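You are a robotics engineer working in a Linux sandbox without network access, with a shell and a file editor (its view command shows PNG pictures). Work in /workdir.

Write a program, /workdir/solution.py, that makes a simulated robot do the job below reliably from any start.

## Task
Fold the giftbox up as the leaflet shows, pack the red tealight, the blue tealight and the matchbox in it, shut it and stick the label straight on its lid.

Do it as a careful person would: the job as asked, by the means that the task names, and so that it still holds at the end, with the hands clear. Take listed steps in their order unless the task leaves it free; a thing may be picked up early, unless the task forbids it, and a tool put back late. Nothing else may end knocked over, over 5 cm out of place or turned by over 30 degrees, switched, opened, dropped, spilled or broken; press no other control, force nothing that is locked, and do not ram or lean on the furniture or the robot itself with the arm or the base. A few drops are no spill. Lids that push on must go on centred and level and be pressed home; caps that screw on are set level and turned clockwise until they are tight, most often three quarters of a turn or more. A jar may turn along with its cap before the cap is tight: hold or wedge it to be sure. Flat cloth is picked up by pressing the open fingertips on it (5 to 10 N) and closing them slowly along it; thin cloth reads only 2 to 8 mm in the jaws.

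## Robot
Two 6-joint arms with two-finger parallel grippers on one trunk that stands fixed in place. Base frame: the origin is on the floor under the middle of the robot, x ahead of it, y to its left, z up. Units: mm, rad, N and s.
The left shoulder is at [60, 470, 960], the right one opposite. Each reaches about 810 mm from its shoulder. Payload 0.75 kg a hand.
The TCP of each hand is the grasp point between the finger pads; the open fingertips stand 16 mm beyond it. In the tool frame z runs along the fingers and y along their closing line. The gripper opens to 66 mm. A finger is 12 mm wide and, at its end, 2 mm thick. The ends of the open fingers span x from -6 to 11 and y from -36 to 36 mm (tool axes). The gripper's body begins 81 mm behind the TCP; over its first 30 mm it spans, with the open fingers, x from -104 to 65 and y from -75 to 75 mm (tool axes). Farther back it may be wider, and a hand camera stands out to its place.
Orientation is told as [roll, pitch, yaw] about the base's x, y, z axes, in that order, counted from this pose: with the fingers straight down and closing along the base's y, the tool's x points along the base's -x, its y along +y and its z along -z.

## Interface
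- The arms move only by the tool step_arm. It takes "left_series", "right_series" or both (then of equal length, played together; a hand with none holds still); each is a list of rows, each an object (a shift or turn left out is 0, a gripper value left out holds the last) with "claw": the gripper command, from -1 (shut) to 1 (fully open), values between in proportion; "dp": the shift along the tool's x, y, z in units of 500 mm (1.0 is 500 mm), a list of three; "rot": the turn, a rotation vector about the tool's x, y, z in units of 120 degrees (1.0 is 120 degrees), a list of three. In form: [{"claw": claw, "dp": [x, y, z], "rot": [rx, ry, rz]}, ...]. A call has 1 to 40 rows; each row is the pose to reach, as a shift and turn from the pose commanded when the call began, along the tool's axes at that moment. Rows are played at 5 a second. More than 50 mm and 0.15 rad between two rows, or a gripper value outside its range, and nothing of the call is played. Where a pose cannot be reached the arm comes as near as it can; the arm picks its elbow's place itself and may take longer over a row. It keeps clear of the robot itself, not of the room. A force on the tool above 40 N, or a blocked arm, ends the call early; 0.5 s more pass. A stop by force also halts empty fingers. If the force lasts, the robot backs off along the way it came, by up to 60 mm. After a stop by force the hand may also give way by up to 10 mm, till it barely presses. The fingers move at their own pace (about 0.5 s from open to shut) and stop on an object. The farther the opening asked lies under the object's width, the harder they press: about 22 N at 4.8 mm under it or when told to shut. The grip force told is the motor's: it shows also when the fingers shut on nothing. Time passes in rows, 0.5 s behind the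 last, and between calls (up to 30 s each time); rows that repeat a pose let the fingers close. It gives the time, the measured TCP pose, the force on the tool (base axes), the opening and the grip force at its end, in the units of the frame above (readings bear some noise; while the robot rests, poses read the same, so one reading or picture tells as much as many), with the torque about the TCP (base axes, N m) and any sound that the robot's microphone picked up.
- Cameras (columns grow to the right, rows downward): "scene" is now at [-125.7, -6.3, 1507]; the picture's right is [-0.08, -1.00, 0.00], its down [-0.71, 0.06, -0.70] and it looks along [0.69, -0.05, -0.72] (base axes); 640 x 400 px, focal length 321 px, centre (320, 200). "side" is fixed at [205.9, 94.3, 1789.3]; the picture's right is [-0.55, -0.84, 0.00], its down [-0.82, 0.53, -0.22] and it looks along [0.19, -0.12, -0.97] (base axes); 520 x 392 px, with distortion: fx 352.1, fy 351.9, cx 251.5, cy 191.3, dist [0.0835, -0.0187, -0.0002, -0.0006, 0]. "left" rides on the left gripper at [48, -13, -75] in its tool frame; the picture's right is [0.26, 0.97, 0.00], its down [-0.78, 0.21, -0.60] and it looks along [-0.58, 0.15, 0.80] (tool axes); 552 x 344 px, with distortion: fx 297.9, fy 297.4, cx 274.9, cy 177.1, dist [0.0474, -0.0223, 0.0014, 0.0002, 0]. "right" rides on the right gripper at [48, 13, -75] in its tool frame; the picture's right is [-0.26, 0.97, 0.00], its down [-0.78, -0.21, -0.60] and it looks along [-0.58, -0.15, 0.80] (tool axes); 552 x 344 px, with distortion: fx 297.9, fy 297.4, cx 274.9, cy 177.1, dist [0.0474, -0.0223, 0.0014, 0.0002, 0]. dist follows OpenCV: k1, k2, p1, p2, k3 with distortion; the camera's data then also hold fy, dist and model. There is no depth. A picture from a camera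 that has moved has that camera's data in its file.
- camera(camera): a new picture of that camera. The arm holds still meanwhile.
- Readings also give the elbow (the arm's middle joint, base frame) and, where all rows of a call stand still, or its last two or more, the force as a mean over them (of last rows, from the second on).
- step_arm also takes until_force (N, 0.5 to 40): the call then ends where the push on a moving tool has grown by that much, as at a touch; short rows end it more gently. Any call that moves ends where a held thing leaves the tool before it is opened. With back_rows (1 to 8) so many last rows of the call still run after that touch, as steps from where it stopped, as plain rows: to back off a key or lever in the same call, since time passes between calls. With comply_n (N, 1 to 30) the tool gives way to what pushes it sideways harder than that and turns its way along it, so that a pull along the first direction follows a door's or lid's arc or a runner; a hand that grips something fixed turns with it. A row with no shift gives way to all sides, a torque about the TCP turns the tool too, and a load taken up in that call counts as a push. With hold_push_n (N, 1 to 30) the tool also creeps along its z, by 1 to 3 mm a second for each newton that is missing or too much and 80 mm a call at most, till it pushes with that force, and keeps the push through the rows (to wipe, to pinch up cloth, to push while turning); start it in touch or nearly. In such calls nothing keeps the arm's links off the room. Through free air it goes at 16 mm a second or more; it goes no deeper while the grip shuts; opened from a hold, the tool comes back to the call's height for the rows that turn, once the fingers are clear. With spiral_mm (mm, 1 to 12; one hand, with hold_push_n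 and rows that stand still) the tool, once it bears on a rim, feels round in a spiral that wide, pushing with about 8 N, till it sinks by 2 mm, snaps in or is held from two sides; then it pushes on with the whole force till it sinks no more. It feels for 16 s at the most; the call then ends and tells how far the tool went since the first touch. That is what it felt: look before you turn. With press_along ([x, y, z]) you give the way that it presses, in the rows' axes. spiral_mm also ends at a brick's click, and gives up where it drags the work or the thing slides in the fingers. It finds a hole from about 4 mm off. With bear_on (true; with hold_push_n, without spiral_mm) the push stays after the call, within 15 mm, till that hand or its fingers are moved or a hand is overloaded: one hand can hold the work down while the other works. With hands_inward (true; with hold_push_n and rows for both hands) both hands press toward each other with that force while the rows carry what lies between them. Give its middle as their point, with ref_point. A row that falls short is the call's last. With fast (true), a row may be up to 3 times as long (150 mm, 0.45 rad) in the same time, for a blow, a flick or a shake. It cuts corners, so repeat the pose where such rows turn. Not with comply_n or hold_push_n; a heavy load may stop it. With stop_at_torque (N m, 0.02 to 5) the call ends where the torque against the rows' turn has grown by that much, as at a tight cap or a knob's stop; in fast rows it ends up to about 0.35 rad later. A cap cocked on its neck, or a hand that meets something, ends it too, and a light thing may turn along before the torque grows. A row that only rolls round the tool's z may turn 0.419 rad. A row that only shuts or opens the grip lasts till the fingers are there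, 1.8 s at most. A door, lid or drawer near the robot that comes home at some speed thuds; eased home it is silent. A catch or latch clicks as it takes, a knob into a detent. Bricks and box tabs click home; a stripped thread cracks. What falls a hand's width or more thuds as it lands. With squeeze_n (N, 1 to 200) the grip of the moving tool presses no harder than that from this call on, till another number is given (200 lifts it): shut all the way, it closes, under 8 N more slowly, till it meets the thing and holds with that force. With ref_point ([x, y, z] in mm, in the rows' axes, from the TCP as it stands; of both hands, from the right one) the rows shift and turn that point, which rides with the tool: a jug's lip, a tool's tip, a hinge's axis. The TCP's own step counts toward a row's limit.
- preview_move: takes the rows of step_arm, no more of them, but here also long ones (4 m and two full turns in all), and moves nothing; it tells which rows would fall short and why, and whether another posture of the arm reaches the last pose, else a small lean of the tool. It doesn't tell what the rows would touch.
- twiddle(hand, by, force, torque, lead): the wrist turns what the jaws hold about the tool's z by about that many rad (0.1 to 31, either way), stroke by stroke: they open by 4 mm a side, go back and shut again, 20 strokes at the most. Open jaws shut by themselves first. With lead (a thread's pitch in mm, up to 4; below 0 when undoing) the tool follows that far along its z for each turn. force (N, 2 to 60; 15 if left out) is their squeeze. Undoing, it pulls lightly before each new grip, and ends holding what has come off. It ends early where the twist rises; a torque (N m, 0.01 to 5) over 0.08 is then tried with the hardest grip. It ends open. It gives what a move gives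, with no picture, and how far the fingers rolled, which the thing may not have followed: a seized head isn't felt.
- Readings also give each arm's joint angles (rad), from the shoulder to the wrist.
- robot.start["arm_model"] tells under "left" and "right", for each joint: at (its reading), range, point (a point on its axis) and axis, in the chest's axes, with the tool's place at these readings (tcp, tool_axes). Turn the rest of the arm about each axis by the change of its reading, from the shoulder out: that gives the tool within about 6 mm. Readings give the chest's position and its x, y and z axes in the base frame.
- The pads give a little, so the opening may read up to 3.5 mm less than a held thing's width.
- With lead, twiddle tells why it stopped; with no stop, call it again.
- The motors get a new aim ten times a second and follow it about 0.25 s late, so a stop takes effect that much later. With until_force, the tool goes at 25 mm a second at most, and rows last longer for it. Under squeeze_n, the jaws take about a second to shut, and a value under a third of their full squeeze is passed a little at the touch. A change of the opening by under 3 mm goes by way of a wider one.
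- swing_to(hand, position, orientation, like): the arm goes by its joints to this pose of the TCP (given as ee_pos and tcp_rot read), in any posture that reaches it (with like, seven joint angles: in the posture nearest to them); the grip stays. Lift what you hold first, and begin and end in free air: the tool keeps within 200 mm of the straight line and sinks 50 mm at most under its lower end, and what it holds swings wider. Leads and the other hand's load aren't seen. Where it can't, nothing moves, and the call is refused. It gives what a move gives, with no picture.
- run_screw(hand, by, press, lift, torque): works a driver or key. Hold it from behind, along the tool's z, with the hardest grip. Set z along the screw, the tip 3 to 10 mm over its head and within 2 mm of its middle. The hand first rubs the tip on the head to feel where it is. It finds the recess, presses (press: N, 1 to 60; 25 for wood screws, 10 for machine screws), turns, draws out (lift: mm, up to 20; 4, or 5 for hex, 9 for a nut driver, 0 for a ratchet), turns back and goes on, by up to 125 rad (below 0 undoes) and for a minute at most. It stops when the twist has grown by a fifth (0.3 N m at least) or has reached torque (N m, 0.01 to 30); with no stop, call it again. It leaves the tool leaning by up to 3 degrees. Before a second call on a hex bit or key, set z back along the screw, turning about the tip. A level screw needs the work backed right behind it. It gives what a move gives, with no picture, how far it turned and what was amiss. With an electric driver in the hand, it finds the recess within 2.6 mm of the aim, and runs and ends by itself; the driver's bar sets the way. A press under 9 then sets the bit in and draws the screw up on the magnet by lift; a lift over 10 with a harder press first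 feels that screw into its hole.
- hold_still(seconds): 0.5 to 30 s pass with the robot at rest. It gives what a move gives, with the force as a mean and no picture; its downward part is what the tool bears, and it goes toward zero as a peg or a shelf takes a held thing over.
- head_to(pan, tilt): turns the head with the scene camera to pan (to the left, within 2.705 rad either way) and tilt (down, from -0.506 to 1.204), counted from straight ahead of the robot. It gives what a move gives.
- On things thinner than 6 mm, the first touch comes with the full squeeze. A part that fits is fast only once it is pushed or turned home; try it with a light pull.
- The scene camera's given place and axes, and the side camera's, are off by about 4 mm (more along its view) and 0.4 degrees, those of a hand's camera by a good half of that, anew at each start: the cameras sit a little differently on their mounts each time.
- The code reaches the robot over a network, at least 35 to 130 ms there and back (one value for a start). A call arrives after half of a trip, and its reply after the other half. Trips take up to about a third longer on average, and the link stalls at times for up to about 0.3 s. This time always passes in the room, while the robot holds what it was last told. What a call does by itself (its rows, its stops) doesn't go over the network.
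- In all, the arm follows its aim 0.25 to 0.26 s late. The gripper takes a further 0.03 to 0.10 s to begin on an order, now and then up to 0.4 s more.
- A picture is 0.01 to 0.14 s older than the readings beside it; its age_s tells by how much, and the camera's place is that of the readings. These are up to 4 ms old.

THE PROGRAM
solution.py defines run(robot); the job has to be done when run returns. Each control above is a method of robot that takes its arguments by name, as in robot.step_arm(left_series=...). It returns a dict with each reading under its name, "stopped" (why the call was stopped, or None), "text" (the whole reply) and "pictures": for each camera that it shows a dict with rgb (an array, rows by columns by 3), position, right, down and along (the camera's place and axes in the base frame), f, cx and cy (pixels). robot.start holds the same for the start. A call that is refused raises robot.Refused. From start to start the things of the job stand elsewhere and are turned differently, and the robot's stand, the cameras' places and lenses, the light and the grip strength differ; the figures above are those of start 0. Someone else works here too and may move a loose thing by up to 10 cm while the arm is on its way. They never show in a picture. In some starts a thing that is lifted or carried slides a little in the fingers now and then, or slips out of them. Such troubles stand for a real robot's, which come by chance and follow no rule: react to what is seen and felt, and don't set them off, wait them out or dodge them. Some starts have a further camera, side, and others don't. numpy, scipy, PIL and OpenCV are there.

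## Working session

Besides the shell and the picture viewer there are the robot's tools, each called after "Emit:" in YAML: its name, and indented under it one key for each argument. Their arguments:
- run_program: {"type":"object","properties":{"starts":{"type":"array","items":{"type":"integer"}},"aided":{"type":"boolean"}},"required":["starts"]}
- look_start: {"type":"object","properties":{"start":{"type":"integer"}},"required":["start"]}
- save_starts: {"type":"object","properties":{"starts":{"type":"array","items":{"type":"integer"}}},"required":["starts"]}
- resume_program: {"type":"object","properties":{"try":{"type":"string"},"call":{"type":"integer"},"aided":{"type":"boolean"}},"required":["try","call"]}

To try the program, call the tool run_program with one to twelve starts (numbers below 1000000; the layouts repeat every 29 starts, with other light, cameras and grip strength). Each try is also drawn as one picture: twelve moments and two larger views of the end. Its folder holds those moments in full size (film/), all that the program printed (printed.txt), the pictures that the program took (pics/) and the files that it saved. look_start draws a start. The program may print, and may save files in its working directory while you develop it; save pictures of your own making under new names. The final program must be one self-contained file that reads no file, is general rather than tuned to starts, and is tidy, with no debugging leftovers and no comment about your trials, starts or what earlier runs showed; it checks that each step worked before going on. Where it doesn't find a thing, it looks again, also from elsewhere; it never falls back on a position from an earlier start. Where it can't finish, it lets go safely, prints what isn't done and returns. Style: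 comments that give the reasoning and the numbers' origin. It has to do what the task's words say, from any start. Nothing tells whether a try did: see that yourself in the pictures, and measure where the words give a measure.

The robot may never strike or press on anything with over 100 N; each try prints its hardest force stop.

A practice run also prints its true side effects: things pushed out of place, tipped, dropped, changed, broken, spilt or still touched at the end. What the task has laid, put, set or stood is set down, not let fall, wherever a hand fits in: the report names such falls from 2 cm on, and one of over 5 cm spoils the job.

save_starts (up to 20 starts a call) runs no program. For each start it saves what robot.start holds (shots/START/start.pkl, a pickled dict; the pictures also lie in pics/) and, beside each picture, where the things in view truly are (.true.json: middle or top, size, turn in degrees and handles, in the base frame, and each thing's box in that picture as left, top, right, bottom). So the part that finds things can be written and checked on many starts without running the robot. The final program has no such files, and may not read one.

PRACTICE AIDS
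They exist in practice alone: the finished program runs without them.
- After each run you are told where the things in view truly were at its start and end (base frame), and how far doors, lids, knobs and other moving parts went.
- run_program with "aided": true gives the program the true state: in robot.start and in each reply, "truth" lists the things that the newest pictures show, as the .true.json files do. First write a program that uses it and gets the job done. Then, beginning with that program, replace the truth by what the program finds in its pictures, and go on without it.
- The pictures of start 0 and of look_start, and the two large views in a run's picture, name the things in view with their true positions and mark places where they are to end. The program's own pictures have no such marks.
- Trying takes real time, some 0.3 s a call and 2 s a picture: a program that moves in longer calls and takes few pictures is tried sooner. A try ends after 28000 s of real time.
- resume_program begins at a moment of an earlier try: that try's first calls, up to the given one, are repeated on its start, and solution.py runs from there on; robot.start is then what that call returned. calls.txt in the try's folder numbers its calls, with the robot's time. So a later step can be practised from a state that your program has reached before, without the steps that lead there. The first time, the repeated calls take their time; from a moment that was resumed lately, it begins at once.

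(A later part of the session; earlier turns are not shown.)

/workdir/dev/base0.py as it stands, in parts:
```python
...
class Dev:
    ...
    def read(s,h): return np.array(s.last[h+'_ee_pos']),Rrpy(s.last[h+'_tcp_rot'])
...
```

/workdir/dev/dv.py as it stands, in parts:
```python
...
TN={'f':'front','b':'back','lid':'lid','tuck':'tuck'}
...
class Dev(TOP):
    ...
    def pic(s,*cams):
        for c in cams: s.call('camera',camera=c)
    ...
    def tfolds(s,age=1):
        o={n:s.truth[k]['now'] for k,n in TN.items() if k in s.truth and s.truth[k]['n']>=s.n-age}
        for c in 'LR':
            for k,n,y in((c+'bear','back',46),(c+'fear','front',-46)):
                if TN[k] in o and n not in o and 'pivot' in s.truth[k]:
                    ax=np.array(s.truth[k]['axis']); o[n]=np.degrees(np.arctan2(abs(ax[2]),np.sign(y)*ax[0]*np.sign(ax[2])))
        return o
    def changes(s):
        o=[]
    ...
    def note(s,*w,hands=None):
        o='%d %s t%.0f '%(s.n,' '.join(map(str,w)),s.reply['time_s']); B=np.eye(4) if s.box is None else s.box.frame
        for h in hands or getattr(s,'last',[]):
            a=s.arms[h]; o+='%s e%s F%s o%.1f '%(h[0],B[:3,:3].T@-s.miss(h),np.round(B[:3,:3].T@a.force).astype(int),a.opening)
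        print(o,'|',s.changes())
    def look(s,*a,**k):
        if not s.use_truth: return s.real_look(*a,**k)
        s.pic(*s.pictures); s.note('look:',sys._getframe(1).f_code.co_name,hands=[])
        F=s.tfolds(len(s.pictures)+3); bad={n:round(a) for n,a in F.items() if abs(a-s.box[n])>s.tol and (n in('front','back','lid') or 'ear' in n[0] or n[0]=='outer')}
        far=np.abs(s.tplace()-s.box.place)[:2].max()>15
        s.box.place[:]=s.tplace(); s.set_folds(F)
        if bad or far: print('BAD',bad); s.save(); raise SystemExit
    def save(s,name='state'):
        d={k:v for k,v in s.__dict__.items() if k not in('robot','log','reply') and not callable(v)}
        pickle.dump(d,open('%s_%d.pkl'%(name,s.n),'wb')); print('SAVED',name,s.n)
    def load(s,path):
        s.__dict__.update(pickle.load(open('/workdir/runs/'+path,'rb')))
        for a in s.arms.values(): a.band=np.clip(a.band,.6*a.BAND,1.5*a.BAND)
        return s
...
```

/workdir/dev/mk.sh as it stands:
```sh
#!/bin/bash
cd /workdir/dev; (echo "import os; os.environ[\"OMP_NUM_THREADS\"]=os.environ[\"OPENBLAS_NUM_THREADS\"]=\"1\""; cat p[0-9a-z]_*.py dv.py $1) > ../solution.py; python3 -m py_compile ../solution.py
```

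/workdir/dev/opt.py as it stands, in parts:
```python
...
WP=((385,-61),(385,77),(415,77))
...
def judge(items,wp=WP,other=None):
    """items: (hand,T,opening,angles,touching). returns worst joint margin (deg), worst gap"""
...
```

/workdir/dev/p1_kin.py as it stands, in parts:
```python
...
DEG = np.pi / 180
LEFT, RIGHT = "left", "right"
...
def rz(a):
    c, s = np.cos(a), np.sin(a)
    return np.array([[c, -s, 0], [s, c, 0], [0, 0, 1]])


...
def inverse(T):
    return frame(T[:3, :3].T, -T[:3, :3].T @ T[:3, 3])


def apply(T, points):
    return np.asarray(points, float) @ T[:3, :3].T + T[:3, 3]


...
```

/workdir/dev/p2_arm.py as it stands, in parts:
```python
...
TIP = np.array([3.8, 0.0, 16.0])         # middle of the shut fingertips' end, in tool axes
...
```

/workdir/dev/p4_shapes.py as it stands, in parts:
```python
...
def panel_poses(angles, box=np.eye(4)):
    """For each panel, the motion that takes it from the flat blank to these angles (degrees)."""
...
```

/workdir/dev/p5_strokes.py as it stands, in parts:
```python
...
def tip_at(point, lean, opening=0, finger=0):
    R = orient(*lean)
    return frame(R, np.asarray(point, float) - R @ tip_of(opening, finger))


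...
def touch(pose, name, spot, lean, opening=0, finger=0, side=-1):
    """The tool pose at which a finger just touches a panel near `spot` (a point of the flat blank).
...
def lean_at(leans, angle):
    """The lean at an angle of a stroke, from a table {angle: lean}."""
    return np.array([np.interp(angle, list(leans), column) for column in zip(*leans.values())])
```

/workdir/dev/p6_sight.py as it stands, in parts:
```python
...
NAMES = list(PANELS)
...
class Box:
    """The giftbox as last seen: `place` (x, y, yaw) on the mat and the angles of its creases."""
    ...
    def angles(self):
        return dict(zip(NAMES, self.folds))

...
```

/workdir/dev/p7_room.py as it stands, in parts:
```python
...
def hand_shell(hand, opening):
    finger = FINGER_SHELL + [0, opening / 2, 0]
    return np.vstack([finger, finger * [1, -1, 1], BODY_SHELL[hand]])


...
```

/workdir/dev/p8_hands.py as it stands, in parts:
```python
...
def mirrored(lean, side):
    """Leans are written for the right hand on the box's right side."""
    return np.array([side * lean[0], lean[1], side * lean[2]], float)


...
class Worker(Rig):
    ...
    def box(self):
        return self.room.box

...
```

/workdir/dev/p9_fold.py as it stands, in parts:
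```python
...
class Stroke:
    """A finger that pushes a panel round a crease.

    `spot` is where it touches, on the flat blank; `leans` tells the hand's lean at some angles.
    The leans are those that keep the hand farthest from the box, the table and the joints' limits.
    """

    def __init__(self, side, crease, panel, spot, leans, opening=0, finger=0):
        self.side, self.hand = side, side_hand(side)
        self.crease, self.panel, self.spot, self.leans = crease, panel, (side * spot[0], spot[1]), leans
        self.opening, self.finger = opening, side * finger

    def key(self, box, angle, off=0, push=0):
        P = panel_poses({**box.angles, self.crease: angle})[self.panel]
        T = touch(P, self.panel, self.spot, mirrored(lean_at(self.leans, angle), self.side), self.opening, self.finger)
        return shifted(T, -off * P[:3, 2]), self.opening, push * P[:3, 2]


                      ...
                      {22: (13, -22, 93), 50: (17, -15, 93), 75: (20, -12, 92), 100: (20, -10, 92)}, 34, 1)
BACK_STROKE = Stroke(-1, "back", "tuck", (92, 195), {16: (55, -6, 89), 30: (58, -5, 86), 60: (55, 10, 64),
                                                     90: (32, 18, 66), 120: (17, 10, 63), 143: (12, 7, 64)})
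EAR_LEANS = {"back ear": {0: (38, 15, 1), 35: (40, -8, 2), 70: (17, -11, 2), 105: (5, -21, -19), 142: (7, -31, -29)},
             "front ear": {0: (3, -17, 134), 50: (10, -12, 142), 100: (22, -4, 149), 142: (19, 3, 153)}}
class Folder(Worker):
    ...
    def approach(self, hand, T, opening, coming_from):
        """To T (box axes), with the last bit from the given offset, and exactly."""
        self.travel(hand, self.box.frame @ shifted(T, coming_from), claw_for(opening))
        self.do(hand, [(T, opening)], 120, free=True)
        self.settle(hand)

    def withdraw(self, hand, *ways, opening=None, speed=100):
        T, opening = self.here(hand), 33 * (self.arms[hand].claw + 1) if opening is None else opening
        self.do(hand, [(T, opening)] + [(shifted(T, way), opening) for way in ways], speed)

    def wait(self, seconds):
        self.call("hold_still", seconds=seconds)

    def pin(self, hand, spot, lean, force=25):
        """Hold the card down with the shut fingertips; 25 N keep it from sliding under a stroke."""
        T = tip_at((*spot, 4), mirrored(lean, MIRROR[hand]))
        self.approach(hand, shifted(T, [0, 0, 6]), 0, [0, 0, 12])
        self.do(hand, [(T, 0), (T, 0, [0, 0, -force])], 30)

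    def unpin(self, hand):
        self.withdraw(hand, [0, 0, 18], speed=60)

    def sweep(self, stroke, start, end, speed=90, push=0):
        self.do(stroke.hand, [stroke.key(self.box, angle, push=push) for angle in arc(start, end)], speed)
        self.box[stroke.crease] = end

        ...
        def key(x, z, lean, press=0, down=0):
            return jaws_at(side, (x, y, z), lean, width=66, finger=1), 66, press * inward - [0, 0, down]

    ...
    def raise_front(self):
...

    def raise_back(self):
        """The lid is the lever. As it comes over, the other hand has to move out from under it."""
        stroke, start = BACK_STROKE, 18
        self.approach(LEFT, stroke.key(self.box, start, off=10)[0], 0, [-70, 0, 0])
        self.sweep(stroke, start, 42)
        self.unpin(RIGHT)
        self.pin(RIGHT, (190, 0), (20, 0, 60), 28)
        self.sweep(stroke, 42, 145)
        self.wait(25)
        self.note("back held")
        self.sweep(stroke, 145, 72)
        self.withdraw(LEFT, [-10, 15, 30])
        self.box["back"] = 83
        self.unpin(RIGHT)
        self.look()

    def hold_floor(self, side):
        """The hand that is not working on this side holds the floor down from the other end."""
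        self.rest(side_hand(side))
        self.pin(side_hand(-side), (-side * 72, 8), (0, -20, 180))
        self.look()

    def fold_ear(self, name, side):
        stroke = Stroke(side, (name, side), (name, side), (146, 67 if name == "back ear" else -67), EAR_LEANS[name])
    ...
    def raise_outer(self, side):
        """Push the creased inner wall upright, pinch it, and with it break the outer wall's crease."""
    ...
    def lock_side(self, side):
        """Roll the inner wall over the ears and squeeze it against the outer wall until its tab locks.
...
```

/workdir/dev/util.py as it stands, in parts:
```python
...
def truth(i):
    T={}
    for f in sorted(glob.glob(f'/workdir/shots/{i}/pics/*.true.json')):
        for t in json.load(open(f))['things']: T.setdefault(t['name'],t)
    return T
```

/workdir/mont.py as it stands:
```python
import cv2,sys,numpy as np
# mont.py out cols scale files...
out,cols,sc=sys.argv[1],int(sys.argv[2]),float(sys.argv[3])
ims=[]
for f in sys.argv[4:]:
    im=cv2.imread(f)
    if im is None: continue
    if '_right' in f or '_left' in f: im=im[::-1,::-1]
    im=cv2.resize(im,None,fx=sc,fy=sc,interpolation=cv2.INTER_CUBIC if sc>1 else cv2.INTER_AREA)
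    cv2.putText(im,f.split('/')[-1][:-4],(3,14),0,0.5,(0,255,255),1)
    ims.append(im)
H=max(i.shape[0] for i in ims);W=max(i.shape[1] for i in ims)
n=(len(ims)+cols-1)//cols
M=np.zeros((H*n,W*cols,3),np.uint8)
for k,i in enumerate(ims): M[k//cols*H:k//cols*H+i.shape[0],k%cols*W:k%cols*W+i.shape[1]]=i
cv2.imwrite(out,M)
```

Emit:
resume_program:
  try: "070_start13"
  call: 104
  aided: true

```text
start 13: the program ran to its end; ended at 275 s after 31 calls; force stops 0; side effects: giftbox right inner is still touched; picture: runs/071_start13/film.png
truly, at the start (base frame, mm): giftbox middle [386.0, -19.0, 749.0], turned -90.0 degrees; red tealight middle [321.0, 325.0, 759.0], turned -3.0 degrees; giftbox inside top [390.0, -19.0, 750.0], turned -90.0 degrees; blue tealight middle [585.0, 296.0, 759.0], turned 100.0 degrees; matchbox middle [468.0, 309.0, 756.0], turned -104.0 degrees; label middle [441.0, -324.0, 823.0], turned -90.0 degrees; giftbox front wall middle [317.0, -19.0, 749.0], turned to 0.0 degrees (shut 90.0, open 0.0); giftbox right front ear middle [319.0, -152.0, 749.0], turned to -0.0 degrees (shut 90.0, open 0.0); giftbox right outer wall middle [387.0, -159.0, 749.0], turned to 0.0 degrees (shut 90.0, open 0.0); giftbox left inner wall middle [386.0, 171.0, 749.0], turned to -0.0 degrees (shut 90.0, open 0.0); giftbox right wall top middle [387.0, -185.0, 749.0], turned to -0.0 degrees (shut 90.0, open 0.0); giftbox left wall top middle [386.0, 146.0, 749.0], turned to -0.0 degrees (shut 90.0, open 0.0); giftbox right inner wall middle [387.0, -210.0, 749.0], turned to -0.0 degrees (shut 90.0, open 0.0); giftbox left outer wall middle [386.0, 120.0, 749.0], turned to 0.0 degrees (shut 90.0, open 0.0); giftbox back wall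 middle [456.0, -19.0, 749.0], turned to -0.0 degrees (shut 90.0, open 0.0); giftbox right back ear middle [454.0, -152.0, 749.0], turned to 0.0 degrees (shut 90.0, open 0.0)
truly, at the end (base frame, mm): giftbox middle [386.0, 44.0, 766.0], turned -89.0 degrees; red tealight middle [321.0, 325.0, 759.0], turned -3.0 degrees; giftbox inside top [390.0, 44.0, 766.0], turned -89.0 degrees; blue tealight middle [585.0, 296.0, 759.0], turned 100.0 degrees; matchbox middle [468.0, 309.0, 756.0], turned -104.0 degrees; label middle [441.0, -324.0, 823.0], turned -90.0 degrees; giftbox right inner wall middle [389.0, -147.0, 766.0], turned to -0.6 degrees (shut 90.0, open 0.0); giftbox right wall top middle [389.0, -122.0, 767.0], turned to -1.2 degrees (shut 90.0, open 0.0); giftbox right outer wall middle [388.0, -96.0, 766.0], turned to 0.4 degrees (shut 90.0, open 0.0); giftbox right front ear middle [351.0, -90.0, 805.0], turned to -0.9 degrees (shut 90.0, open 0.0); giftbox right back ear middle [452.0, -88.0, 751.0], turned to 0.7 degrees (shut 90.0, open 0.0); green project board middle [452.0, -19.0, 744.0], turned -90.0 degrees; giftbox right lid wing middle [523.0, -78.0, 756.0], turned to 0.8 degrees (shut 90.0, open 0.0); giftbox left lid wing middle [519.0, 170.0, 755.0], turned to 0.0 degrees (shut 90.0, open 0.0); giftbox front wall middle [349.0, 43.0, 806.0], turned to 83.3 degrees (shut 90.0, open 0.0); giftbox left back ear middle [447.0, 178.0, 751.0], turned to 0.2 degrees (shut 90.0, open 0.0)
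truly, parts that move: giftbox front wall turns from 90 (shut) to 0 (open) degrees: 0 at the start, 0 to 139.8 on the way, 83.3 at the end; giftbox right front ear turns from 90 (shut) to 0 (open) degrees: -0 at the start, -4.8 to 0.2 on the way, -0.9 at the end; giftbox right outer wall turns from 90 (shut) to 0 (open) degrees: 0 at the start, 0 to 1.5 on the way, 0.4 at the end; giftbox left inner wall turns from 90 (shut) to 0 (open) degrees: -0 at the start, -0 to 19.6 on the way, 7.4 at the end; giftbox right wall top turns from 90 (shut) to 0 (open) degrees: -0 at the start, -1.2 to -0 on the way, -1.2 at the end; giftbox left wall top turns from 90 (shut) to 0 (open) degrees: -0 at the start, -0 to 64.9 on the way, 32 at the end; giftbox right inner wall turns from 90 (shut) to 0 (open) degrees: -0 at the start, -0.6 to 0.9 on the way, -0.6 at the end; giftbox left outer wall turns from 90 (shut) to 0 (open) degrees: 0 at the start, 0 to 17.9 on the way, 2.4 at the end
112 front held t214 l e[ 4.4 -2.2  0.9] F[-2 -5  3] o34.2  | Lfear -5, Lout 3, Rfear -5, f 140
117 look: raise_front t218 l e[ 0.4 -0.5  1.9] F[ 0  0 -3] o34.0  | Lfear -0, Rfear -1, f 83
129 back held t268 l e[-2.  -0.9 -3.2] F[0 0 1] o0.0  | b 37, box off [ 0.9 -3.   0. ] t0, lid 2
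135 look: raise_back t275 r e[ 0.3 -1.1  1.1] F[-1  1 -3] o0.2  | box off [0. 1. 0.] t22, lid -0
BAD {'back': 4}
SAVED state 135
```

```bash
cd /workdir; ls runs/071_start13/film runs/071_start13/pics; cat runs/071_start13/calls.txt | tail -32 | cut -c1-60 | tr '\n' ';'
```

```text
runs/071_start13/film:
00_64s.png
01_76s.png
02_89s.png
03_94s.png
04_105s.png
05_120s.png
06_137s.png
07_167s.png
08_214s.png
09_218s.png
10_268s.png
11_275s.png

runs/071_start13/pics:
129_right.json
129_right.png
142_scene.json
142_scene.png
143_left.json
143_left.png
144_right.json
144_right.png
162_scene.json
162_scene.png
163_left.json
163_left.png
164_right.json
164_right.png
104 174.9 s camera;105 179.6 s step_arm;106 180.8 s step_arm;107 181.8 s step_arm;108 182.8 s step_arm;109 183.8 s step_arm;110 184.5 s step_arm;111 188.1 s step_arm;112 213.7 s hold_still;113 216.3 s step_arm;114 217.5 s step_arm;115 217.6 s camera;116 217.6 s camera;117 217.7 s camera;118 222.3 s step_arm;119 223.5 s step_arm;120 224.5 s step_arm;121 226.5 s step_arm;122 227.7 s step_arm;123 232.5 s step_arm;124 233.4 s step_arm;125 234.4 s step_arm;126 235.4 s step_arm;127 236.3 s step_arm;128 242.1 s step_arm;129 267.7 s hold_still;130 272.3 s step_arm;131 273.5 s step_arm;132 274.6 s step_arm;133 274.7 s camera;134 274.8 s camera;135 274.9 s camera;
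```

View /workdir/runs/071_start13/film.png

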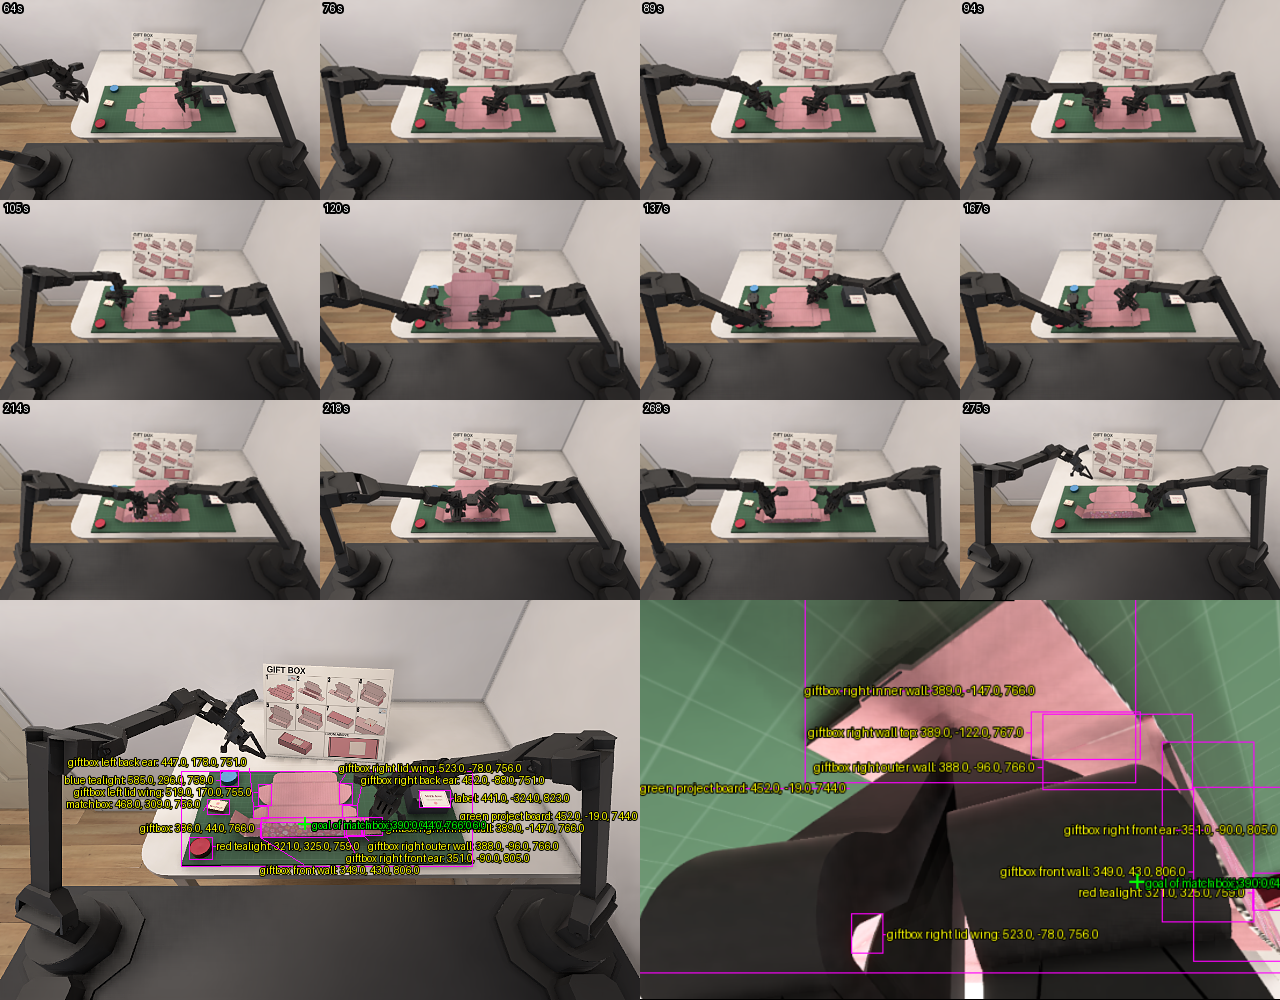

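```bash
cd /workdir/dev; cat > f2.py <<'EOF'
def run(robot):
    g=Dev(robot).load('070_start13/state_104.pkl'); g.pictures=('scene','left','right')
    g.raise_front(); g.save(); print(g.box.angles['back'])
    stroke,start=BACK_STROKE,18
    g.approach(LEFT, stroke.key(g.box, start, off=10)[0], 0, [-70, 0, 0]); g.note('under'); g.pic('left','scene')
    for a,b in((18,30),(30,42)): g.sweep(stroke,a,b); g.note(b)
    g.pic('left','scene')
    g.unpin(RIGHT); g.note('unpin'); g.pic('left','scene')
    g.pin(RIGHT, (190, 0), (20, 0, 60), 28); g.note('pin')
    for a,b in((42,55),(55,70),(70,90),(90,110)): g.sweep(stroke,a,b); g.note(b); g.pic('left')
EOF
./mk.sh f2.py
```

```text
(no output)
```

Emit:
resume_program:
  try: "070_start13"
  call: 104
  aided: true

```text
start 13: the program ran to its end; ended at 242 s after 37 calls; force stops 0; side effects: giftbox right inner is still touched; picture: runs/072_start13/film.png
truly, at the start (base frame, mm): giftbox middle [386.0, -19.0, 749.0], turned -90.0 degrees; red tealight middle [321.0, 325.0, 759.0], turned -3.0 degrees; giftbox inside top [390.0, -19.0, 750.0], turned -90.0 degrees; blue tealight middle [585.0, 296.0, 759.0], turned 100.0 degrees; matchbox middle [468.0, 309.0, 756.0], turned -104.0 degrees; label middle [441.0, -324.0, 823.0], turned -90.0 degrees; giftbox front wall middle [317.0, -19.0, 749.0], turned to 0.0 degrees (shut 90.0, open 0.0); giftbox right front ear middle [319.0, -152.0, 749.0], turned to -0.0 degrees (shut 90.0, open 0.0); giftbox right outer wall middle [387.0, -159.0, 749.0], turned to 0.0 degrees (shut 90.0, open 0.0); giftbox left inner wall middle [386.0, 171.0, 749.0], turned to -0.0 degrees (shut 90.0, open 0.0); giftbox right wall top middle [387.0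, -185.0, 749.0], turned to -0.0 degrees (shut 90.0, open 0.0); giftbox left wall top middle [386.0, 146.0, 749.0], turned to -0.0 degrees (shut 90.0, open 0.0); giftbox right inner wall middle [387.0, -210.0, 749.0], turned to -0.0 degrees (shut 90.0, open 0.0); giftbox left outer wall middle [386.0, 120.0, 749.0], turned to 0.0 degrees (shut 90.0, open 0.0); giftbox back wall middle [456.0, -19.0, 749.0], turned to -0.0 degrees (shut 90.0, open 0.0); giftbox right back ear middle [454.0, -152.0, 749.0], turned to 0.0 degrees (shut 90.0, open 0.0)
truly, at the end (base frame, mm): giftbox middle [383.0, 42.0, 749.0], turned -89.0 degrees; red tealight middle [321.0, 325.0, 759.0], turned -3.0 degrees; giftbox inside top [387.0, 42.0, 750.0], turned -89.0 degrees; blue tealight middle [585.0, 296.0, 759.0], turned 100.0 degrees; matchbox middle [468.0, 309.0, 756.0], turned -104.0 degrees; label middle [441.0, -324.0, 823.0], turned -90.0 degrees; giftbox right inner wall middle [386.0, -148.0, 749.0], turned to 1.0 degrees (shut 90.0, open 0.0); giftbox right wall top middle [386.0, -123.0, 749.0], turned to -0.8 degrees (shut 90.0, open 0.0); giftbox right outer wall middle [385.0, -97.0, 749.0], turned to -0.1 degrees (shut 90.0, open 0.0); giftbox right front ear middle [336.0, -91.0, 771.0], turned to -0.8 degrees (shut 90.0, open 0.0); giftbox right back ear middle [450.0, -89.0, 759.0], turned to 0.8 degrees (shut 90.0, open 0.0); giftbox right lid wing middle [514.0, -80.0, 791.0], turned to 0.8 degrees (shut 90.0, open 0.0); green project board middle [452.0, -19.0, 744.0], turned -90.0 degrees; giftbox left front ear middle [332.0, 174.0, 771.0], turned to -0.4 degrees (shut 90.0, open 0.0); giftbox left outer wall middle [380.0, 182.0, 750.0], turned to 2.4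 degrees (shut 90.0, open 0.0); giftbox left inner wall middle [379.0, 226.0, 769.0], turned to 7.4 degrees (shut 90.0, open 0.0)
truly, parts that move: giftbox front wall turns from 90 (shut) to 0 (open) degrees: 0 at the start, 0 to 140.9 on the way, 84 at the end; giftbox right front ear turns from 90 (shut) to 0 (open) degrees: -0 at the start, -6.9 to 0.2 on the way, -0.8 at the end; giftbox right outer wall turns from 90 (shut) to 0 (open) degrees: 0 at the start, -0.1 to 2.1 on the way, -0.1 at the end; giftbox left inner wall turns from 90 (shut) to 0 (open) degrees: -0 at the start, -0 to 7.7 on the way, 7.4 at the end; giftbox right wall top turns from 90 (shut) to 0 (open) degrees: -0 at the start, -0.8 to -0 on the way, -0.8 at the end; giftbox left wall top turns from 90 (shut) to 0 (open) degrees: -0 at the start, -0 to 32.7 on the way, 32.7 at the end; giftbox right inner wall turns from 90 (shut) to 0 (open) degrees: -0 at the start, -0 to 1 on the way, 1 at the end; giftbox left outer wall turns from 90 (shut) to 0 (open) degrees: 0 at the start, 0 to 5.8 on the way, 2.4 at the end
109 front held t210 l e[ 1.8 -2.4 -0. ] F[-3 -5  4] o34.4  | Lfear -7, Lout 3, Rfear -7, f 141
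114 look: raise_front t214 l e[-0.3  1.   1.2] F[-1 -1 -4] o34.0  | Lfear -0, Rfear -1, f 84
SAVED state 114
29.1
118 under t222 l e[0.  0.  1.1] F[ 2  7 -3] o0.0  | 
121 30 t224 l e[-0.3 -1.2  1.1] F[ 2  7 -3] o0.0  | b 31
122 42 t225 l e[-2.1  1.7 -0.9] F[ 0  2 -4] o0.0  | b 39, lid 2
125 unpin t226 r e[-0.1  1.4  2.7] F[-2  2 -4] o0.3  | b 37, box off [ 1. -1.  0.] t1
133 pin t236 r e[ 0.4  0.1 -0.4] F[ 6 -4 26] o0.3  | box off [ 2. -2.  0.] t1
134 55 t237 l e[-3.1  3.2  1.1] F[ 1  7 -3] o0.0  | Rout 2, box off [ 2. -2.  0.] t2
136 70 t239 l e[ 2.5 -0.   0.7] F[ 3  6 -2] o0.0  | Rout -0, box off [ 2. -2.  0.] t0, lid -0
138 90 t241 l e[ 0.3 -0.   0.2] F[ 2  4 -2] o0.0  | box off [ 2. -2.  0.] t0
140 110 t242 l e[ 1.3 -0.7  2.9] F[ 4  5 -1] o0.0  | box off [ 2. -2.  0.] t0
```

```bash
cd /workdir; ls runs/072_start13/pics/*.png | tr '\n' ' '; python3 mont.py pics/a.png 3 0.75 $(ls runs/072_start13/pics/*left.png | tail -7 | head -6)
```

```text
runs/072_start13/pics/130_right.png runs/072_start13/pics/140_scene.png runs/072_start13/pics/141_left.png runs/072_start13/pics/142_right.png runs/072_start13/pics/147_left.png runs/072_start13/pics/148_scene.png runs/072_start13/pics/151_left.png runs/072_start13/pics/152_scene.png runs/072_start13/pics/154_left.png runs/072_start13/pics/155_scene.png runs/072_start13/pics/163_left.png runs/072_start13/pics/166_left.png runs/072_start13/pics/168_left.png runs/072_start13/pics/170_left.png 
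```

View /workdir/pics/a.png

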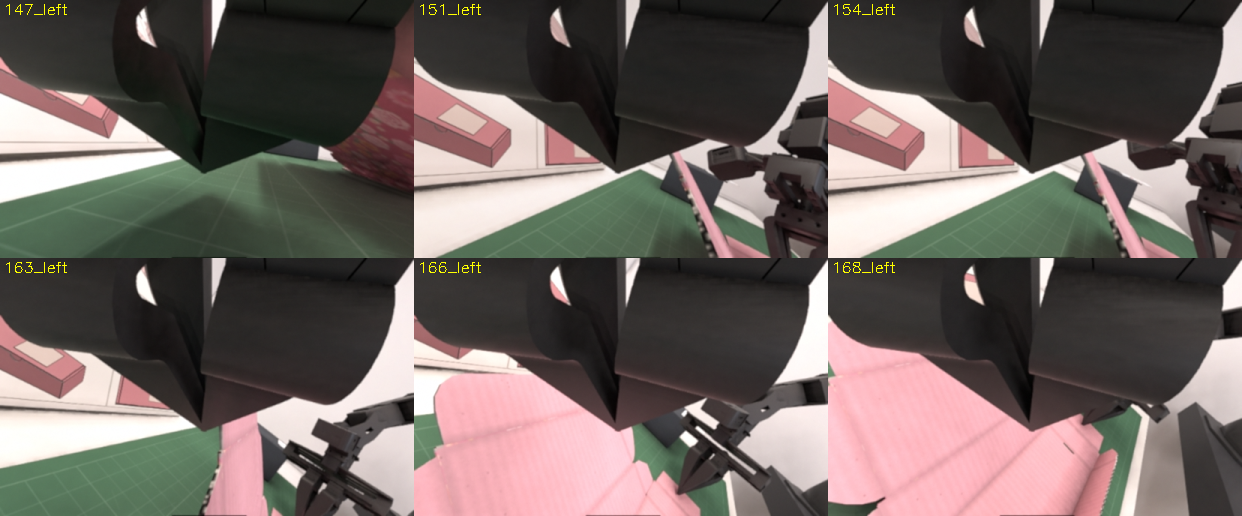

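```bash
cd /workdir/dev; cat > t.py <<'EOF'
exec(open('/workdir/dev/opt.py').read())
flap=apply(tip_at((190,0,4),(20,0,60)),hand_shell(RIGHT,0)); floor=apply(tip_at((42,18,4),(20,0,-40)),hand_shell(RIGHT,0))
for spot in((72,203),):
  for a in(18,42,60,90,120,145):
    out=[]
    for lx,ly,sp in itertools.product((0,15,30,45,55,65),(-20,-10,0,10,20),(45,65,90)):
        S=Stroke(-1,'back','tuck',spot,{0:(lx,ly,sp)}); b=Box((0,0,0)); b['front']=84; b.folds[NAMES.index(('top',-1))]=40; b['back']=a
        T=S.key(b,a)[0]; P=panel_poses(b.angles)['tuck']; t=apply(inverse(P)@T,TIP)
        J,G=judge([(LEFT,T,0,b.angles,['tuck'])],other=floor if a<50 else flap)
        out.append((min(J[0],G[0],16)+.03*(J[0]+G[0])+.3*t[2],(lx,ly,sp),J[:2],G[:2],round(t[2])))
    out.sort(key=lambda r:-r[0]); print(spot,a,*[r[1:] for r in out[:4]])
EOF
time OMP_NUM_THREADS=1 python3 t.py
```

```text
(72, 203) 18 ((55, 20, 45), (-16, 'hi2'), (-3, 'mat'), -33) ((45, 20, 45), (-14, 'hi2'), (8, 'mat'), -43) ((65, 20, 45), (-19, 'hi2'), (-15, 'mat'), -26) ((65, 10, 45), (-18, 'hi2'), (-14, 'mat'), -32)
(72, 203) 42 ((55, -10, 45), (11, 'hi2'), (11, 'lid'), -44) ((65, -10, 45), (11, 'hi2'), (8, 'lid'), -35) ((65, 0, 45), (6, 'hi2'), (13, 'lid'), -29) ((65, -10, 65), (10, 'hi2'), (9, "('wing', -1)"), -41)
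(72, 203) 60 ((65, 0, 65), (18, 'hi2'), (16, 'lid'), -23) ((65, 0, 45), (18, 'hi2'), (21, 'lid'), -26) ((55, 0, 65), (19, 'hi2'), (20, 'lid'), -26) ((65, 0, 90), (18, 'hi2'), (18, 'lid'), -28)
(72, 203) 90 ((65, 20, 45), (25, 'hi2'), (16, 'lid'), -8) ((30, 10, 65), (26, 'hi2'), (16, 'lid'), -10) ((30, 20, 45), (17, 'hi2'), (15, 'lid'), -6) ((55, 20, 45), (26, 'hi2'), (15, 'lid'), -7)
(72, 203) 120 ((0, 0, 90), (26, 'hi2'), (18, 'lid'), -2) ((0, -10, 90), (31, 'hi2'), (19, 'lid'), -2) ((0, 10, 90), (19, 'hi2'), (16, 'lid'), -2) ((15, 0, 65), (37, 'hi2'), (16, 'lid'), -4)
(72, 203) 145 ((0, -20, 90), (35, 'hi2'), (17, 'lid'), -2) ((0, 10, 90), (26, 'hi2'), (17, 'lid'), -1) ((0, 0, 90), (30, 'hi2'), (16, 'lid'), -1) ((15, 10, 90), (35, 'hi2'), (16, 'lid'), -2)
real	0m1.153s
user	0m1.009s
sys	0m0.059s
```

```bash
cd /workdir/dev; cat > t.py <<'EOF'
exec(open('/workdir/dev/opt.py').read())
flap=apply(tip_at((190,0,4),(20,0,60)),hand_shell(RIGHT,0))
for spot in((86,195),(80,195)):
  for a in(21,30,42,60,75):
    out=[]
    for lx,ly,sp in itertools.product((45,52,60,68,75),(-20,-12,-6,0,10),(60,75,90)):
        S=Stroke(-1,'back','tuck',spot,{0:(lx,ly,sp)}); b=Box((0,0,0)); b['front']=84; b.folds[NAMES.index(('top',-1))]=40; b['back']=a
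        T=S.key(b,a)[0]; P=panel_poses(b.angles)['tuck']; t=apply(inverse(P)@T,TIP)
        J,G=judge([(LEFT,T,0,b.angles,['tuck'])],other=flap,wp=WP[:2])
        out.append((min(J[0],G[0],12)+.03*(J[0]+G[0])+.1*t[2],(lx,ly,sp),J[:2],G[:2],round(t[2])))
    out.sort(key=lambda r:-r[0]); print(spot,a,*[r[1:] for r in out[:3]])
EOF
time OMP_NUM_THREADS=1 python3 t.py
```

```text
(86, 195) 21 ((60, -6, 90), (2, 'hi2'), (3, 'lid'), -32) ((60, -6, 75), (2, 'hi2'), (6, "('wing', -1)"), -35) ((68, -6, 90), (1, 'hi2'), (2, 'mat'), -26)
(86, 195) 30 ((60, -6, 90), (7, 'hi2'), (8, 'lid'), -33) ((68, -6, 90), (6, 'hi2'), (6, 'lid'), -26) ((52, -12, 75), (8, 'hi2'), (8, "('wing', -1)"), -49)
(86, 195) 42 ((60, -6, 90), (13, 'hi2'), (13, 'lid'), -32) ((60, -6, 75), (12, 'hi2'), (12, "('wing', -1)"), -33) ((52, -6, 60), (12, 'hi2'), (12, 'lid'), -37)
(86, 195) 60 ((60, 10, 75), (16, 'hi2'), (12, 'lid'), -15) ((52, 10, 60), (15, 'hi2'), (13, 'lid'), -16) ((52, 10, 75), (15, 'hi2'), (15, 'lid'), -18)
(86, 195) 75 ((60, 10, 90), (25, 'hi2'), (12, 'lid'), -12) ((45, 10, 75), (24, 'hi2'), (12, 'lid'), -12) ((52, 10, 90), (25, 'hi2'), (13, 'lid'), -13)
(80, 195) 21 ((60, -6, 90), (0, 'hi2'), (1, 'lid'), -41) ((60, -6, 75), (-1, 'hi2'), (2, 'mat'), -44) ((68, -6, 60), (-2, 'hi2'), (0, 'mat'), -35)
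(80, 195) 30 ((60, -12, 75), (6, 'hi2'), (7, "('wing', -1)"), -46) ((68, -6, 90), (4, 'hi2'), (6, 'lid'), -33) ((68, -12, 75), (6, 'hi2'), (4, "('wing', -1)"), -36)
(80, 195) 42 ((60, -6, 60), (11, 'hi2'), (11, "('wing', -1)"), -37) ((68, -6, 90), (10, 'hi2'), (11, 'lid'), -32) ((75, -6, 90), (9, 'hi2'), (9, 'lid'), -27)
(80, 195) 60 ((60, 10, 60), (15, 'hi2'), (13, 'lid'), -17) ((60, 10, 75), (15, 'hi2'), (13, 'lid'), -18) ((52, 10, 60), (14, 'hi2'), (15, 'lid'), -19)
(80, 195) 75 ((60, 10, 75), (24, 'hi2'), (12, 'lid'), -12) ((52, 10, 75), (24, 'hi2'), (13, 'lid'), -13) ((60, 10, 90), (24, 'hi2'), (14, 'lid'), -14)
real	0m1.227s
user	0m1.209s
sys	0m0.012s
```

```bash
cd /workdir/dev; cat > ed.py <<'EOF'
class Ed:
    def __init__(s,f): s.f='/workdir/dev/'+f; s.s=open(s.f).read()
    def rep(s,a,b):
        assert s.s.count(a)==1,(a,s.s.count(a)); s.s=s.s.replace(a,b); open(s.f,'w').write(s.s); return s
    def between(s,a,b,new):
        i=s.s.index(a); j=s.s.index(b,i+1) if b else len(s.s); s.s=s.s[:i]+new+s.s[j:]; open(s.f,'w').write(s.s); return s
EOF
python3 - <<'EOF'
from ed import Ed
e=Ed('p9_fold.py')
e.rep('''    `spot` is where it touches, on the flat blank; `leans` tells the hand's lean at some angles.
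    The leans are''','''    `spot` is where it touches, on the flat blank; `leans` tells the hand's lean at some angles
    and, as a fourth number, how much farther in from the side the finger is by then. The leans are''')
e.rep('''        T = touch(P, self.panel, self.spot, mirrored(lean_at(self.leans, angle), self.side), self.opening, self.finger)
''','''        *lean, inset = np.r_[lean_at(self.leans, angle), 0][:4]
        spot = (self.spot[0] - self.side * inset, self.spot[1])
        T = touch(P, self.panel, spot, mirrored(lean, self.side), self.opening, self.finger)
''')
e.between('BACK_STROKE = ','EAR_LEANS','''BACK_STROKE = Stroke(-1, "back", "tuck", (88, 195), {21: (58, -6, 88, 0), 42: (60, -6, 78, 4), 60: (58, 10, 70, 11),
                                                     90: (35, 15, 65, 16), 120: (15, 5, 65, 16)})
''')
e.between('    def raise_back','    def hold_floor','''    def raise_back(self):
        """The lid is the lever. It will swing over the floor, so the blank is held by its right flap.

        Left alone, the blank would tip over onto its lid: one hand always holds it down.
        """
        self.pin(LEFT, (-90, 5), (20, 0, 0), 15)
        self.unpin(RIGHT)
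        self.pin(RIGHT, (190, 0), (20, 0, 60), 28)
        self.unpin(LEFT)
        self.look()
        stroke, start = BACK_STROKE, max(21, self.box["back"] - 6)
        self.approach(LEFT, stroke.key(self.box, start)[0], 0, [-70, 0, 0])
        self.note("under")
        self.sweep(stroke, start, 145)
        self.wait(25)
        self.note("back held")
        self.sweep(stroke, 145, 72)
        self.withdraw(LEFT, [-10, 15, 30])
        self.box["back"] = 83
        self.unpin(RIGHT)
        self.look()

''')
e=Ed('f1.py'); e.rep("'070_start13/state_104.pkl'","'072_start13/state_114.pkl'").rep("g.raise_front(); ","")
EOF
./mk.sh f1.py
```

```text
(no output)
```

Emit:
resume_program:
  try: "072_start13"
  call: 114
  aided: true

```text
start 13: the program ran to its end; ended at 507 s after 131 calls; force stops 0; side effects: giftbox is still touched; picture: runs/073_start13/film.png
truly, at the start (base frame, mm): giftbox middle [386.0, -19.0, 749.0], turned -90.0 degrees; red tealight middle [321.0, 325.0, 759.0], turned -3.0 degrees; giftbox inside top [390.0, -19.0, 750.0], turned -90.0 degrees; blue tealight middle [585.0, 296.0, 759.0], turned 100.0 degrees; matchbox middle [468.0, 309.0, 756.0], turned -104.0 degrees; label middle [441.0, -324.0, 823.0], turned -90.0 degrees; giftbox front wall middle [317.0, -19.0, 749.0], turned to 0.0 degrees (shut 90.0, open 0.0); giftbox right front ear middle [319.0, -152.0, 749.0], turned to -0.0 degrees (shut 90.0, open 0.0); giftbox right outer wall middle [387.0, -159.0, 749.0], turned to 0.0 degrees (shut 90.0, open 0.0); giftbox left inner wall middle [386.0, 171.0, 749.0], turned to -0.0 degrees (shut 90.0, open 0.0); giftbox right wall top middle [387.0, -185.0, 749.0], turned to -0.0 degrees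 (shut 90.0, open 0.0); giftbox left wall top middle [386.0, 146.0, 749.0], turned to -0.0 degrees (shut 90.0, open 0.0); giftbox right inner wall middle [387.0, -210.0, 749.0], turned to -0.0 degrees (shut 90.0, open 0.0); giftbox left outer wall middle [386.0, 120.0, 749.0], turned to 0.0 degrees (shut 90.0, open 0.0); giftbox back wall middle [456.0, -19.0, 749.0], turned to -0.0 degrees (shut 90.0, open 0.0); giftbox right back ear middle [454.0, -152.0, 749.0], turned to 0.0 degrees (shut 90.0, open 0.0)
truly, at the end (base frame, mm): giftbox middle [387.0, 45.0, 749.0], turned -89.0 degrees; red tealight middle [322.0, 325.0, 759.0], turned -3.0 degrees; giftbox inside top [391.0, 45.0, 750.0], turned -89.0 degrees; blue tealight middle [586.0, 296.0, 759.0], turned 100.0 degrees; matchbox middle [469.0, 309.0, 756.0], turned -104.0 degrees; label middle [442.0, -324.0, 823.0], turned -90.0 degrees; giftbox left front ear middle [355.0, 160.0, 773.0], turned to 82.9 degrees (shut 90.0, open 0.0); giftbox left back ear middle [415.0, 163.0, 773.0], turned to 78.0 degrees (shut 90.0, open 0.0); giftbox right inner wall middle [390.0, -112.0, 807.0], turned to 7.7 degrees (shut 90.0, open 0.0); giftbox left outer wall middle [384.0, 184.0, 750.0], turned to 3.2 degrees (shut 90.0, open 0.0); giftbox right wall top middle [390.0, -107.0, 782.0], turned to 30.8 degrees (shut 90.0, open 0.0); giftbox front wall middle [338.0, 44.0, 772.0], turned to 83.6 degrees (shut 90.0, open 0.0); giftbox back wall middle [436.0, 46.0, 772.0], turned to 81.0 degrees (shut 90.0, open 0.0); giftbox left wall top middle [384.0, 209.0, 753.0], turned to 31.6 degrees (shut 90.0, open 0.0); giftbox right front ear middle [360.0, -71.0, 773.0], turned to 84.7 degrees (shut 90.0, open 0.0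); giftbox right lid wing middle [449.0, -79.0, 841.0], turned to 1.4 degrees (shut 90.0, open 0.0)
truly, parts that move: giftbox front wall turns from 90 (shut) to 0 (open) degrees: 0 at the start, 0 to 140.9 on the way, 83.6 at the end; giftbox right front ear turns from 90 (shut) to 0 (open) degrees: -0 at the start, -6.9 to 143.1 on the way, 84.7 at the end; giftbox right outer wall turns from 90 (shut) to 0 (open) degrees: 0 at the start, 0 to 74.8 on the way, 74.8 at the end; giftbox left inner wall turns from 90 (shut) to 0 (open) degrees: -0 at the start, -0 to 7.7 on the way, 7.2 at the end; giftbox right wall top turns from 90 (shut) to 0 (open) degrees: -0 at the start, -0.7 to 64.3 on the way, 30.8 at the end; giftbox left wall top turns from 90 (shut) to 0 (open) degrees: -0 at the start, -0 to 32.7 on the way, 31.6 at the end; giftbox right inner wall turns from 90 (shut) to 0 (open) degrees: -0 at the start, -0 to 19.9 on the way, 7.7 at the end; giftbox left outer wall turns from 90 (shut) to 0 (open) degrees: 0 at the start, 0 to 5.8 on the way, 3.2 at the end
128 look: raise_back t232 l e[0.7 0.1 1.3] F[ 0  0 -3] o0.0  | 
133 under t242 l e[ 0.7 -0.5 -0.5] F[ 2  6 -3] o0.0  | 
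135 back held t275 l e[ 0.7 -0.5 -3.3] F[0 0 2] o0.0  | Rbear -4, box off [-0. -2.  1.] t0, lid 8
141 look: raise_back t282 r e[ 1.3 -1.3  0. ] F[ 0  1 -3] o0.1  | Rbear -1, box off [-0. -2.  1.] t0, lid 1
SAVED state 141
148 look: hold_floor t293 r e[ 0.5 -0.2  1.4] F[ 0 -1 23] o0.1  | b 83
157 look: fold_ear t319 l e[-0.8 -0.2  1.9] F[ 2  4 -2] o0.0  | Lbear 78, b 76
169 look: fold_ear t348 l e[-0.5 -2.   0.8] F[ 4  3 -2] o0.0  | Lfear 83, f 79
SAVED state 169
179 look: hold_floor t364 l e[-1.4 -0.7 -0.3] F[-1  0 20] o0.0  | 
190 look: fold_ear t393 r e[0.2 1.3 0. ] F[-3  5 -2] o0.0  | Rbear 82, b 73
200 look: fold_ear t420 r e[0.  0.2 0.8] F[-5  3 -2] o0.0  | Rfear 85
SAVED state 200
214 look: right_walls t444 r e[1.8 1.6 1.5] F[-3  6 -2] o0.0  | b 83, f 84
SAVED state 214
222 under t458 r e[4.7 5.1 0.2] F[ 7 -4  4] o66.2  | 
223 lifted t459 r e[0.6 4.  2. ] F[ 1  0 -4] o37.8  | Rin 11, Rout 16, Rtop 12
224 creased t464 r e[1.2 3.9 1.3] F[ 5 -4  3] o20.8  | Rin 20, Rout 1, Rtop 56
229 look: crease_right_flap t476 r e[1.  1.  1.8] F[-5  3 -3] o20.7  | Rin 7, Rout 3, Rtop 32
SAVED state 229
235 upright t489 r e[2.2 1.6 0.3] F[ 5 -3  1] o23.7  | Rin 16, Rout 9, Rtop 57
239 pinched t494 r e[-0.2  0.2  1.7] F[ 1 -3  2] o0.7  | Rin 14, Rtop 64
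241 raised t503 r e[-0.6  0.6 -2.4] F[ 6 -3 -2] o0.7  | Rbear 86, Rfear 87, Rin 5, Rout 75, Rtop 26
245 look: raise_outer t506 r e[-0.8  2.7  1. ] F[ 1  0 -2] o24.0  | Rfear 85, Rin 8, Rtop 31, b 81
BAD {('outer', 1): 75}
SAVED state 245
```

```bash
cd /workdir/dev; python3 - <<'EOF'
from ed import Ed
e=Ed('dv.py')
e.rep("F=s.tfolds(len(s.pictures)+3)","F=s.tfolds(len(s.pictures))")
e.rep('''        return o
    def changes''','''            k=c+'wall top' if c+'wall top' in s.truth else c+'top'; n=TN[c+'out']
            if TN[k] in o and n not in o and 'pivot' in s.truth[k]:
                t=s.truth['giftbox']; p=rz(-t['yaw']*DEG)@(np.array(s.truth[k]['pivot'])-[*t['centre'][:2],749]); o[n]=np.degrees(np.arctan2(p[2],abs(p[0])-116))
        return o
    def changes''')
EOF
cat > f1.py <<'EOF'
def run(robot):
    g=Dev(robot).load('073_start13/state_245.pkl'); g.pictures=('scene','left','right')
    g.box['outer',1]=43; g.look(); print(g.box.folds)
    g.lock_side(1); g.save()
    g.unpin(LEFT); g.hold_floor(-1); g.save()
    g.raise_outer(-1); g.save(); g.lock_side(-1); g.save()
EOF
./mk.sh f1.py
```

```text
(no output)
```

Emit:
resume_program:
  try: "073_start13"
  call: 245
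  aided: true

```text
start 13: the program ran to its end; ended at 529 s after 16 calls; force stops 0; side effects: giftbox is still touched; picture: runs/074_start13/film.png
truly, at the start (base frame, mm): giftbox middle [386.0, -19.0, 749.0], turned -90.0 degrees; red tealight middle [321.0, 325.0, 759.0], turned -3.0 degrees; giftbox inside top [390.0, -19.0, 750.0], turned -90.0 degrees; blue tealight middle [585.0, 296.0, 759.0], turned 100.0 degrees; matchbox middle [468.0, 309.0, 756.0], turned -104.0 degrees; label middle [441.0, -324.0, 823.0], turned -90.0 degrees; giftbox front wall middle [317.0, -19.0, 749.0], turned to 0.0 degrees (shut 90.0, open 0.0); giftbox right front ear middle [319.0, -152.0, 749.0], turned to -0.0 degrees (shut 90.0, open 0.0); giftbox right outer wall middle [387.0, -159.0, 749.0], turned to 0.0 degrees (shut 90.0, open 0.0); giftbox left inner wall middle [386.0, 171.0, 749.0], turned to -0.0 degrees (shut 90.0, open 0.0); giftbox right wall top middle [387.0, -185.0, 749.0], turned to -0.0 degrees (shut 90.0, open 0.0); giftbox left wall top middle [386.0, 146.0, 749.0], turned to -0.0 degrees (shut 90.0, open 0.0); giftbox right inner wall middle [387.0, -210.0, 749.0], turned to -0.0 degrees (shut 90.0, open 0.0); giftbox left outer wall middle [386.0, 120.0, 749.0], turned to 0.0 degrees (shut 90.0, open 0.0); giftbox back wall middle [456.0, -19.0, 749.0], turned to -0.0 degrees (shut 90.0, open 0.0); giftbox right back ear middle [454.0, -152.0, 749.0], turned to 0.0 degrees (shut 90.0, open 0.0)
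truly, at the end (base frame, mm): giftbox middle [387.0, 45.0, 749.0], turned -89.0 degrees; red tealight middle [322.0, 325.0, 759.0], turned -3.0 degrees; giftbox inside top [391.0, 45.0, 750.0], turned -89.0 degrees; blue tealight middle [586.0, 296.0, 759.0], turned 100.0 degrees; matchbox middle [469.0, 309.0, 756.0], turned -104.0 degrees; label middle [442.0, -324.0, 823.0], turned -90.0 degrees; giftbox left front ear middle [355.0, 160.0, 773.0], turned to 82.8 degrees (shut 90.0, open 0.0); giftbox left back ear middle [415.0, 163.0, 773.0], turned to 78.0 degrees (shut 90.0, open 0.0); giftbox right inner wall middle [390.0, -79.0, 800.0], turned to 60.5 degrees (shut 90.0, open 0.0); giftbox left outer wall middle [384.0, 184.0, 750.0], turned to 3.2 degrees (shut 90.0, open 0.0); giftbox right front ear middle [360.0, -71.0, 773.0], turned to 84.7 degrees (shut 90.0, open 0.0); giftbox right wall top middle [390.0, -100.0, 788.0], turned to 44.1 degrees (shut 90.0, open 0.0); giftbox right outer wall middle [390.0, -86.0, 767.0], turned to 51.3 degrees (shut 90.0, open 0.0); giftbox front wall middle [338.0, 44.0, 772.0], turned to 82.6 degrees (shut 90.0, open 0.0); giftbox back wall middle [437.0, 46.0, 772.0], turned to 81.0 degrees (shut 90.0, open 0.0); giftbox left wall top middle [384.0, 210.0, 753.0], turned to 31.6 degrees (shut 90.0, open 0.0)
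truly, parts that move: giftbox front wall turns from 90 (shut) to 0 (open) degrees: 0 at the start, 0 to 92.1 on the way, 82.6 at the end; giftbox right front ear turns from 90 (shut) to 0 (open) degrees: -0 at the start, -0.8 to 143.1 on the way, 84.7 at the end; giftbox right outer wall turns from 90 (shut) to 0 (open) degrees: 0 at the start, 0 to 91 on the way, 51.3 at the end; giftbox left inner wall turns from 90 (shut) to 0 (open) degrees: -0 at the start, -0 to 7.7 on the way, 7.2 at the end; giftbox right wall top turns from 90 (shut) to 0 (open) degrees: -0 at the start, -0.7 to 79.2 on the way, 44.1 at the end; giftbox left wall top turns from 90 (shut) to 0 (open) degrees: -0 at the start, -0 to 32.6 on the way, 31.6 at the end; giftbox right inner wall turns from 90 (shut) to 0 (open) degrees: -0 at the start, -0 to 105.4 on the way, 60.5 at the end; giftbox left outer wall turns from 90 (shut) to 0 (open) degrees: 0 at the start, 0 to 3.2 on the way, 3.2 at the end
248 look: run t507 r e[-0.8  2.7  1. ] F[ 1  0 -2] o24.0  | Rout 41
[ 0.  83.6 81.   0.3  0.   3.2 31.6  7.2 82.8 78.  -0.8 40.9 30.8  7.7 84.7 86.   1.4]
253 pushed t515 r e[1.1 2.5 0.4] F[ 5 -4  2] o56.2  | Rbear 89, Rfear 89, Rin 18, Rout 89, Rtop 77
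254 straddled t516 r e[ 2.3  0.2 -2.1] F[ 8 -6  2] o35.4  | Rbear 97, Rfear 95, Rout 91, Rtop 79
255 down t522 r e[-1.2  1.6  5.2] F[ 9 -7  8] o8.5  | Rbear 92, Rfear 92, Rin 103, Rtop 72
256 squeezed t526 r e[0.3 1.1 0.1] F[0 0 8] o5.1  | Rbear 90, Rfear 90, Rin 105, Rtop 75
261 look: lock_side t529 r e[ 2.1  2.2 -1.9] F[-6  4 -2] o20.1  | Rfear 85, Rin 60, Rout 51, Rtop 44
BAD {('outer', 1): 51}
SAVED state 261
```

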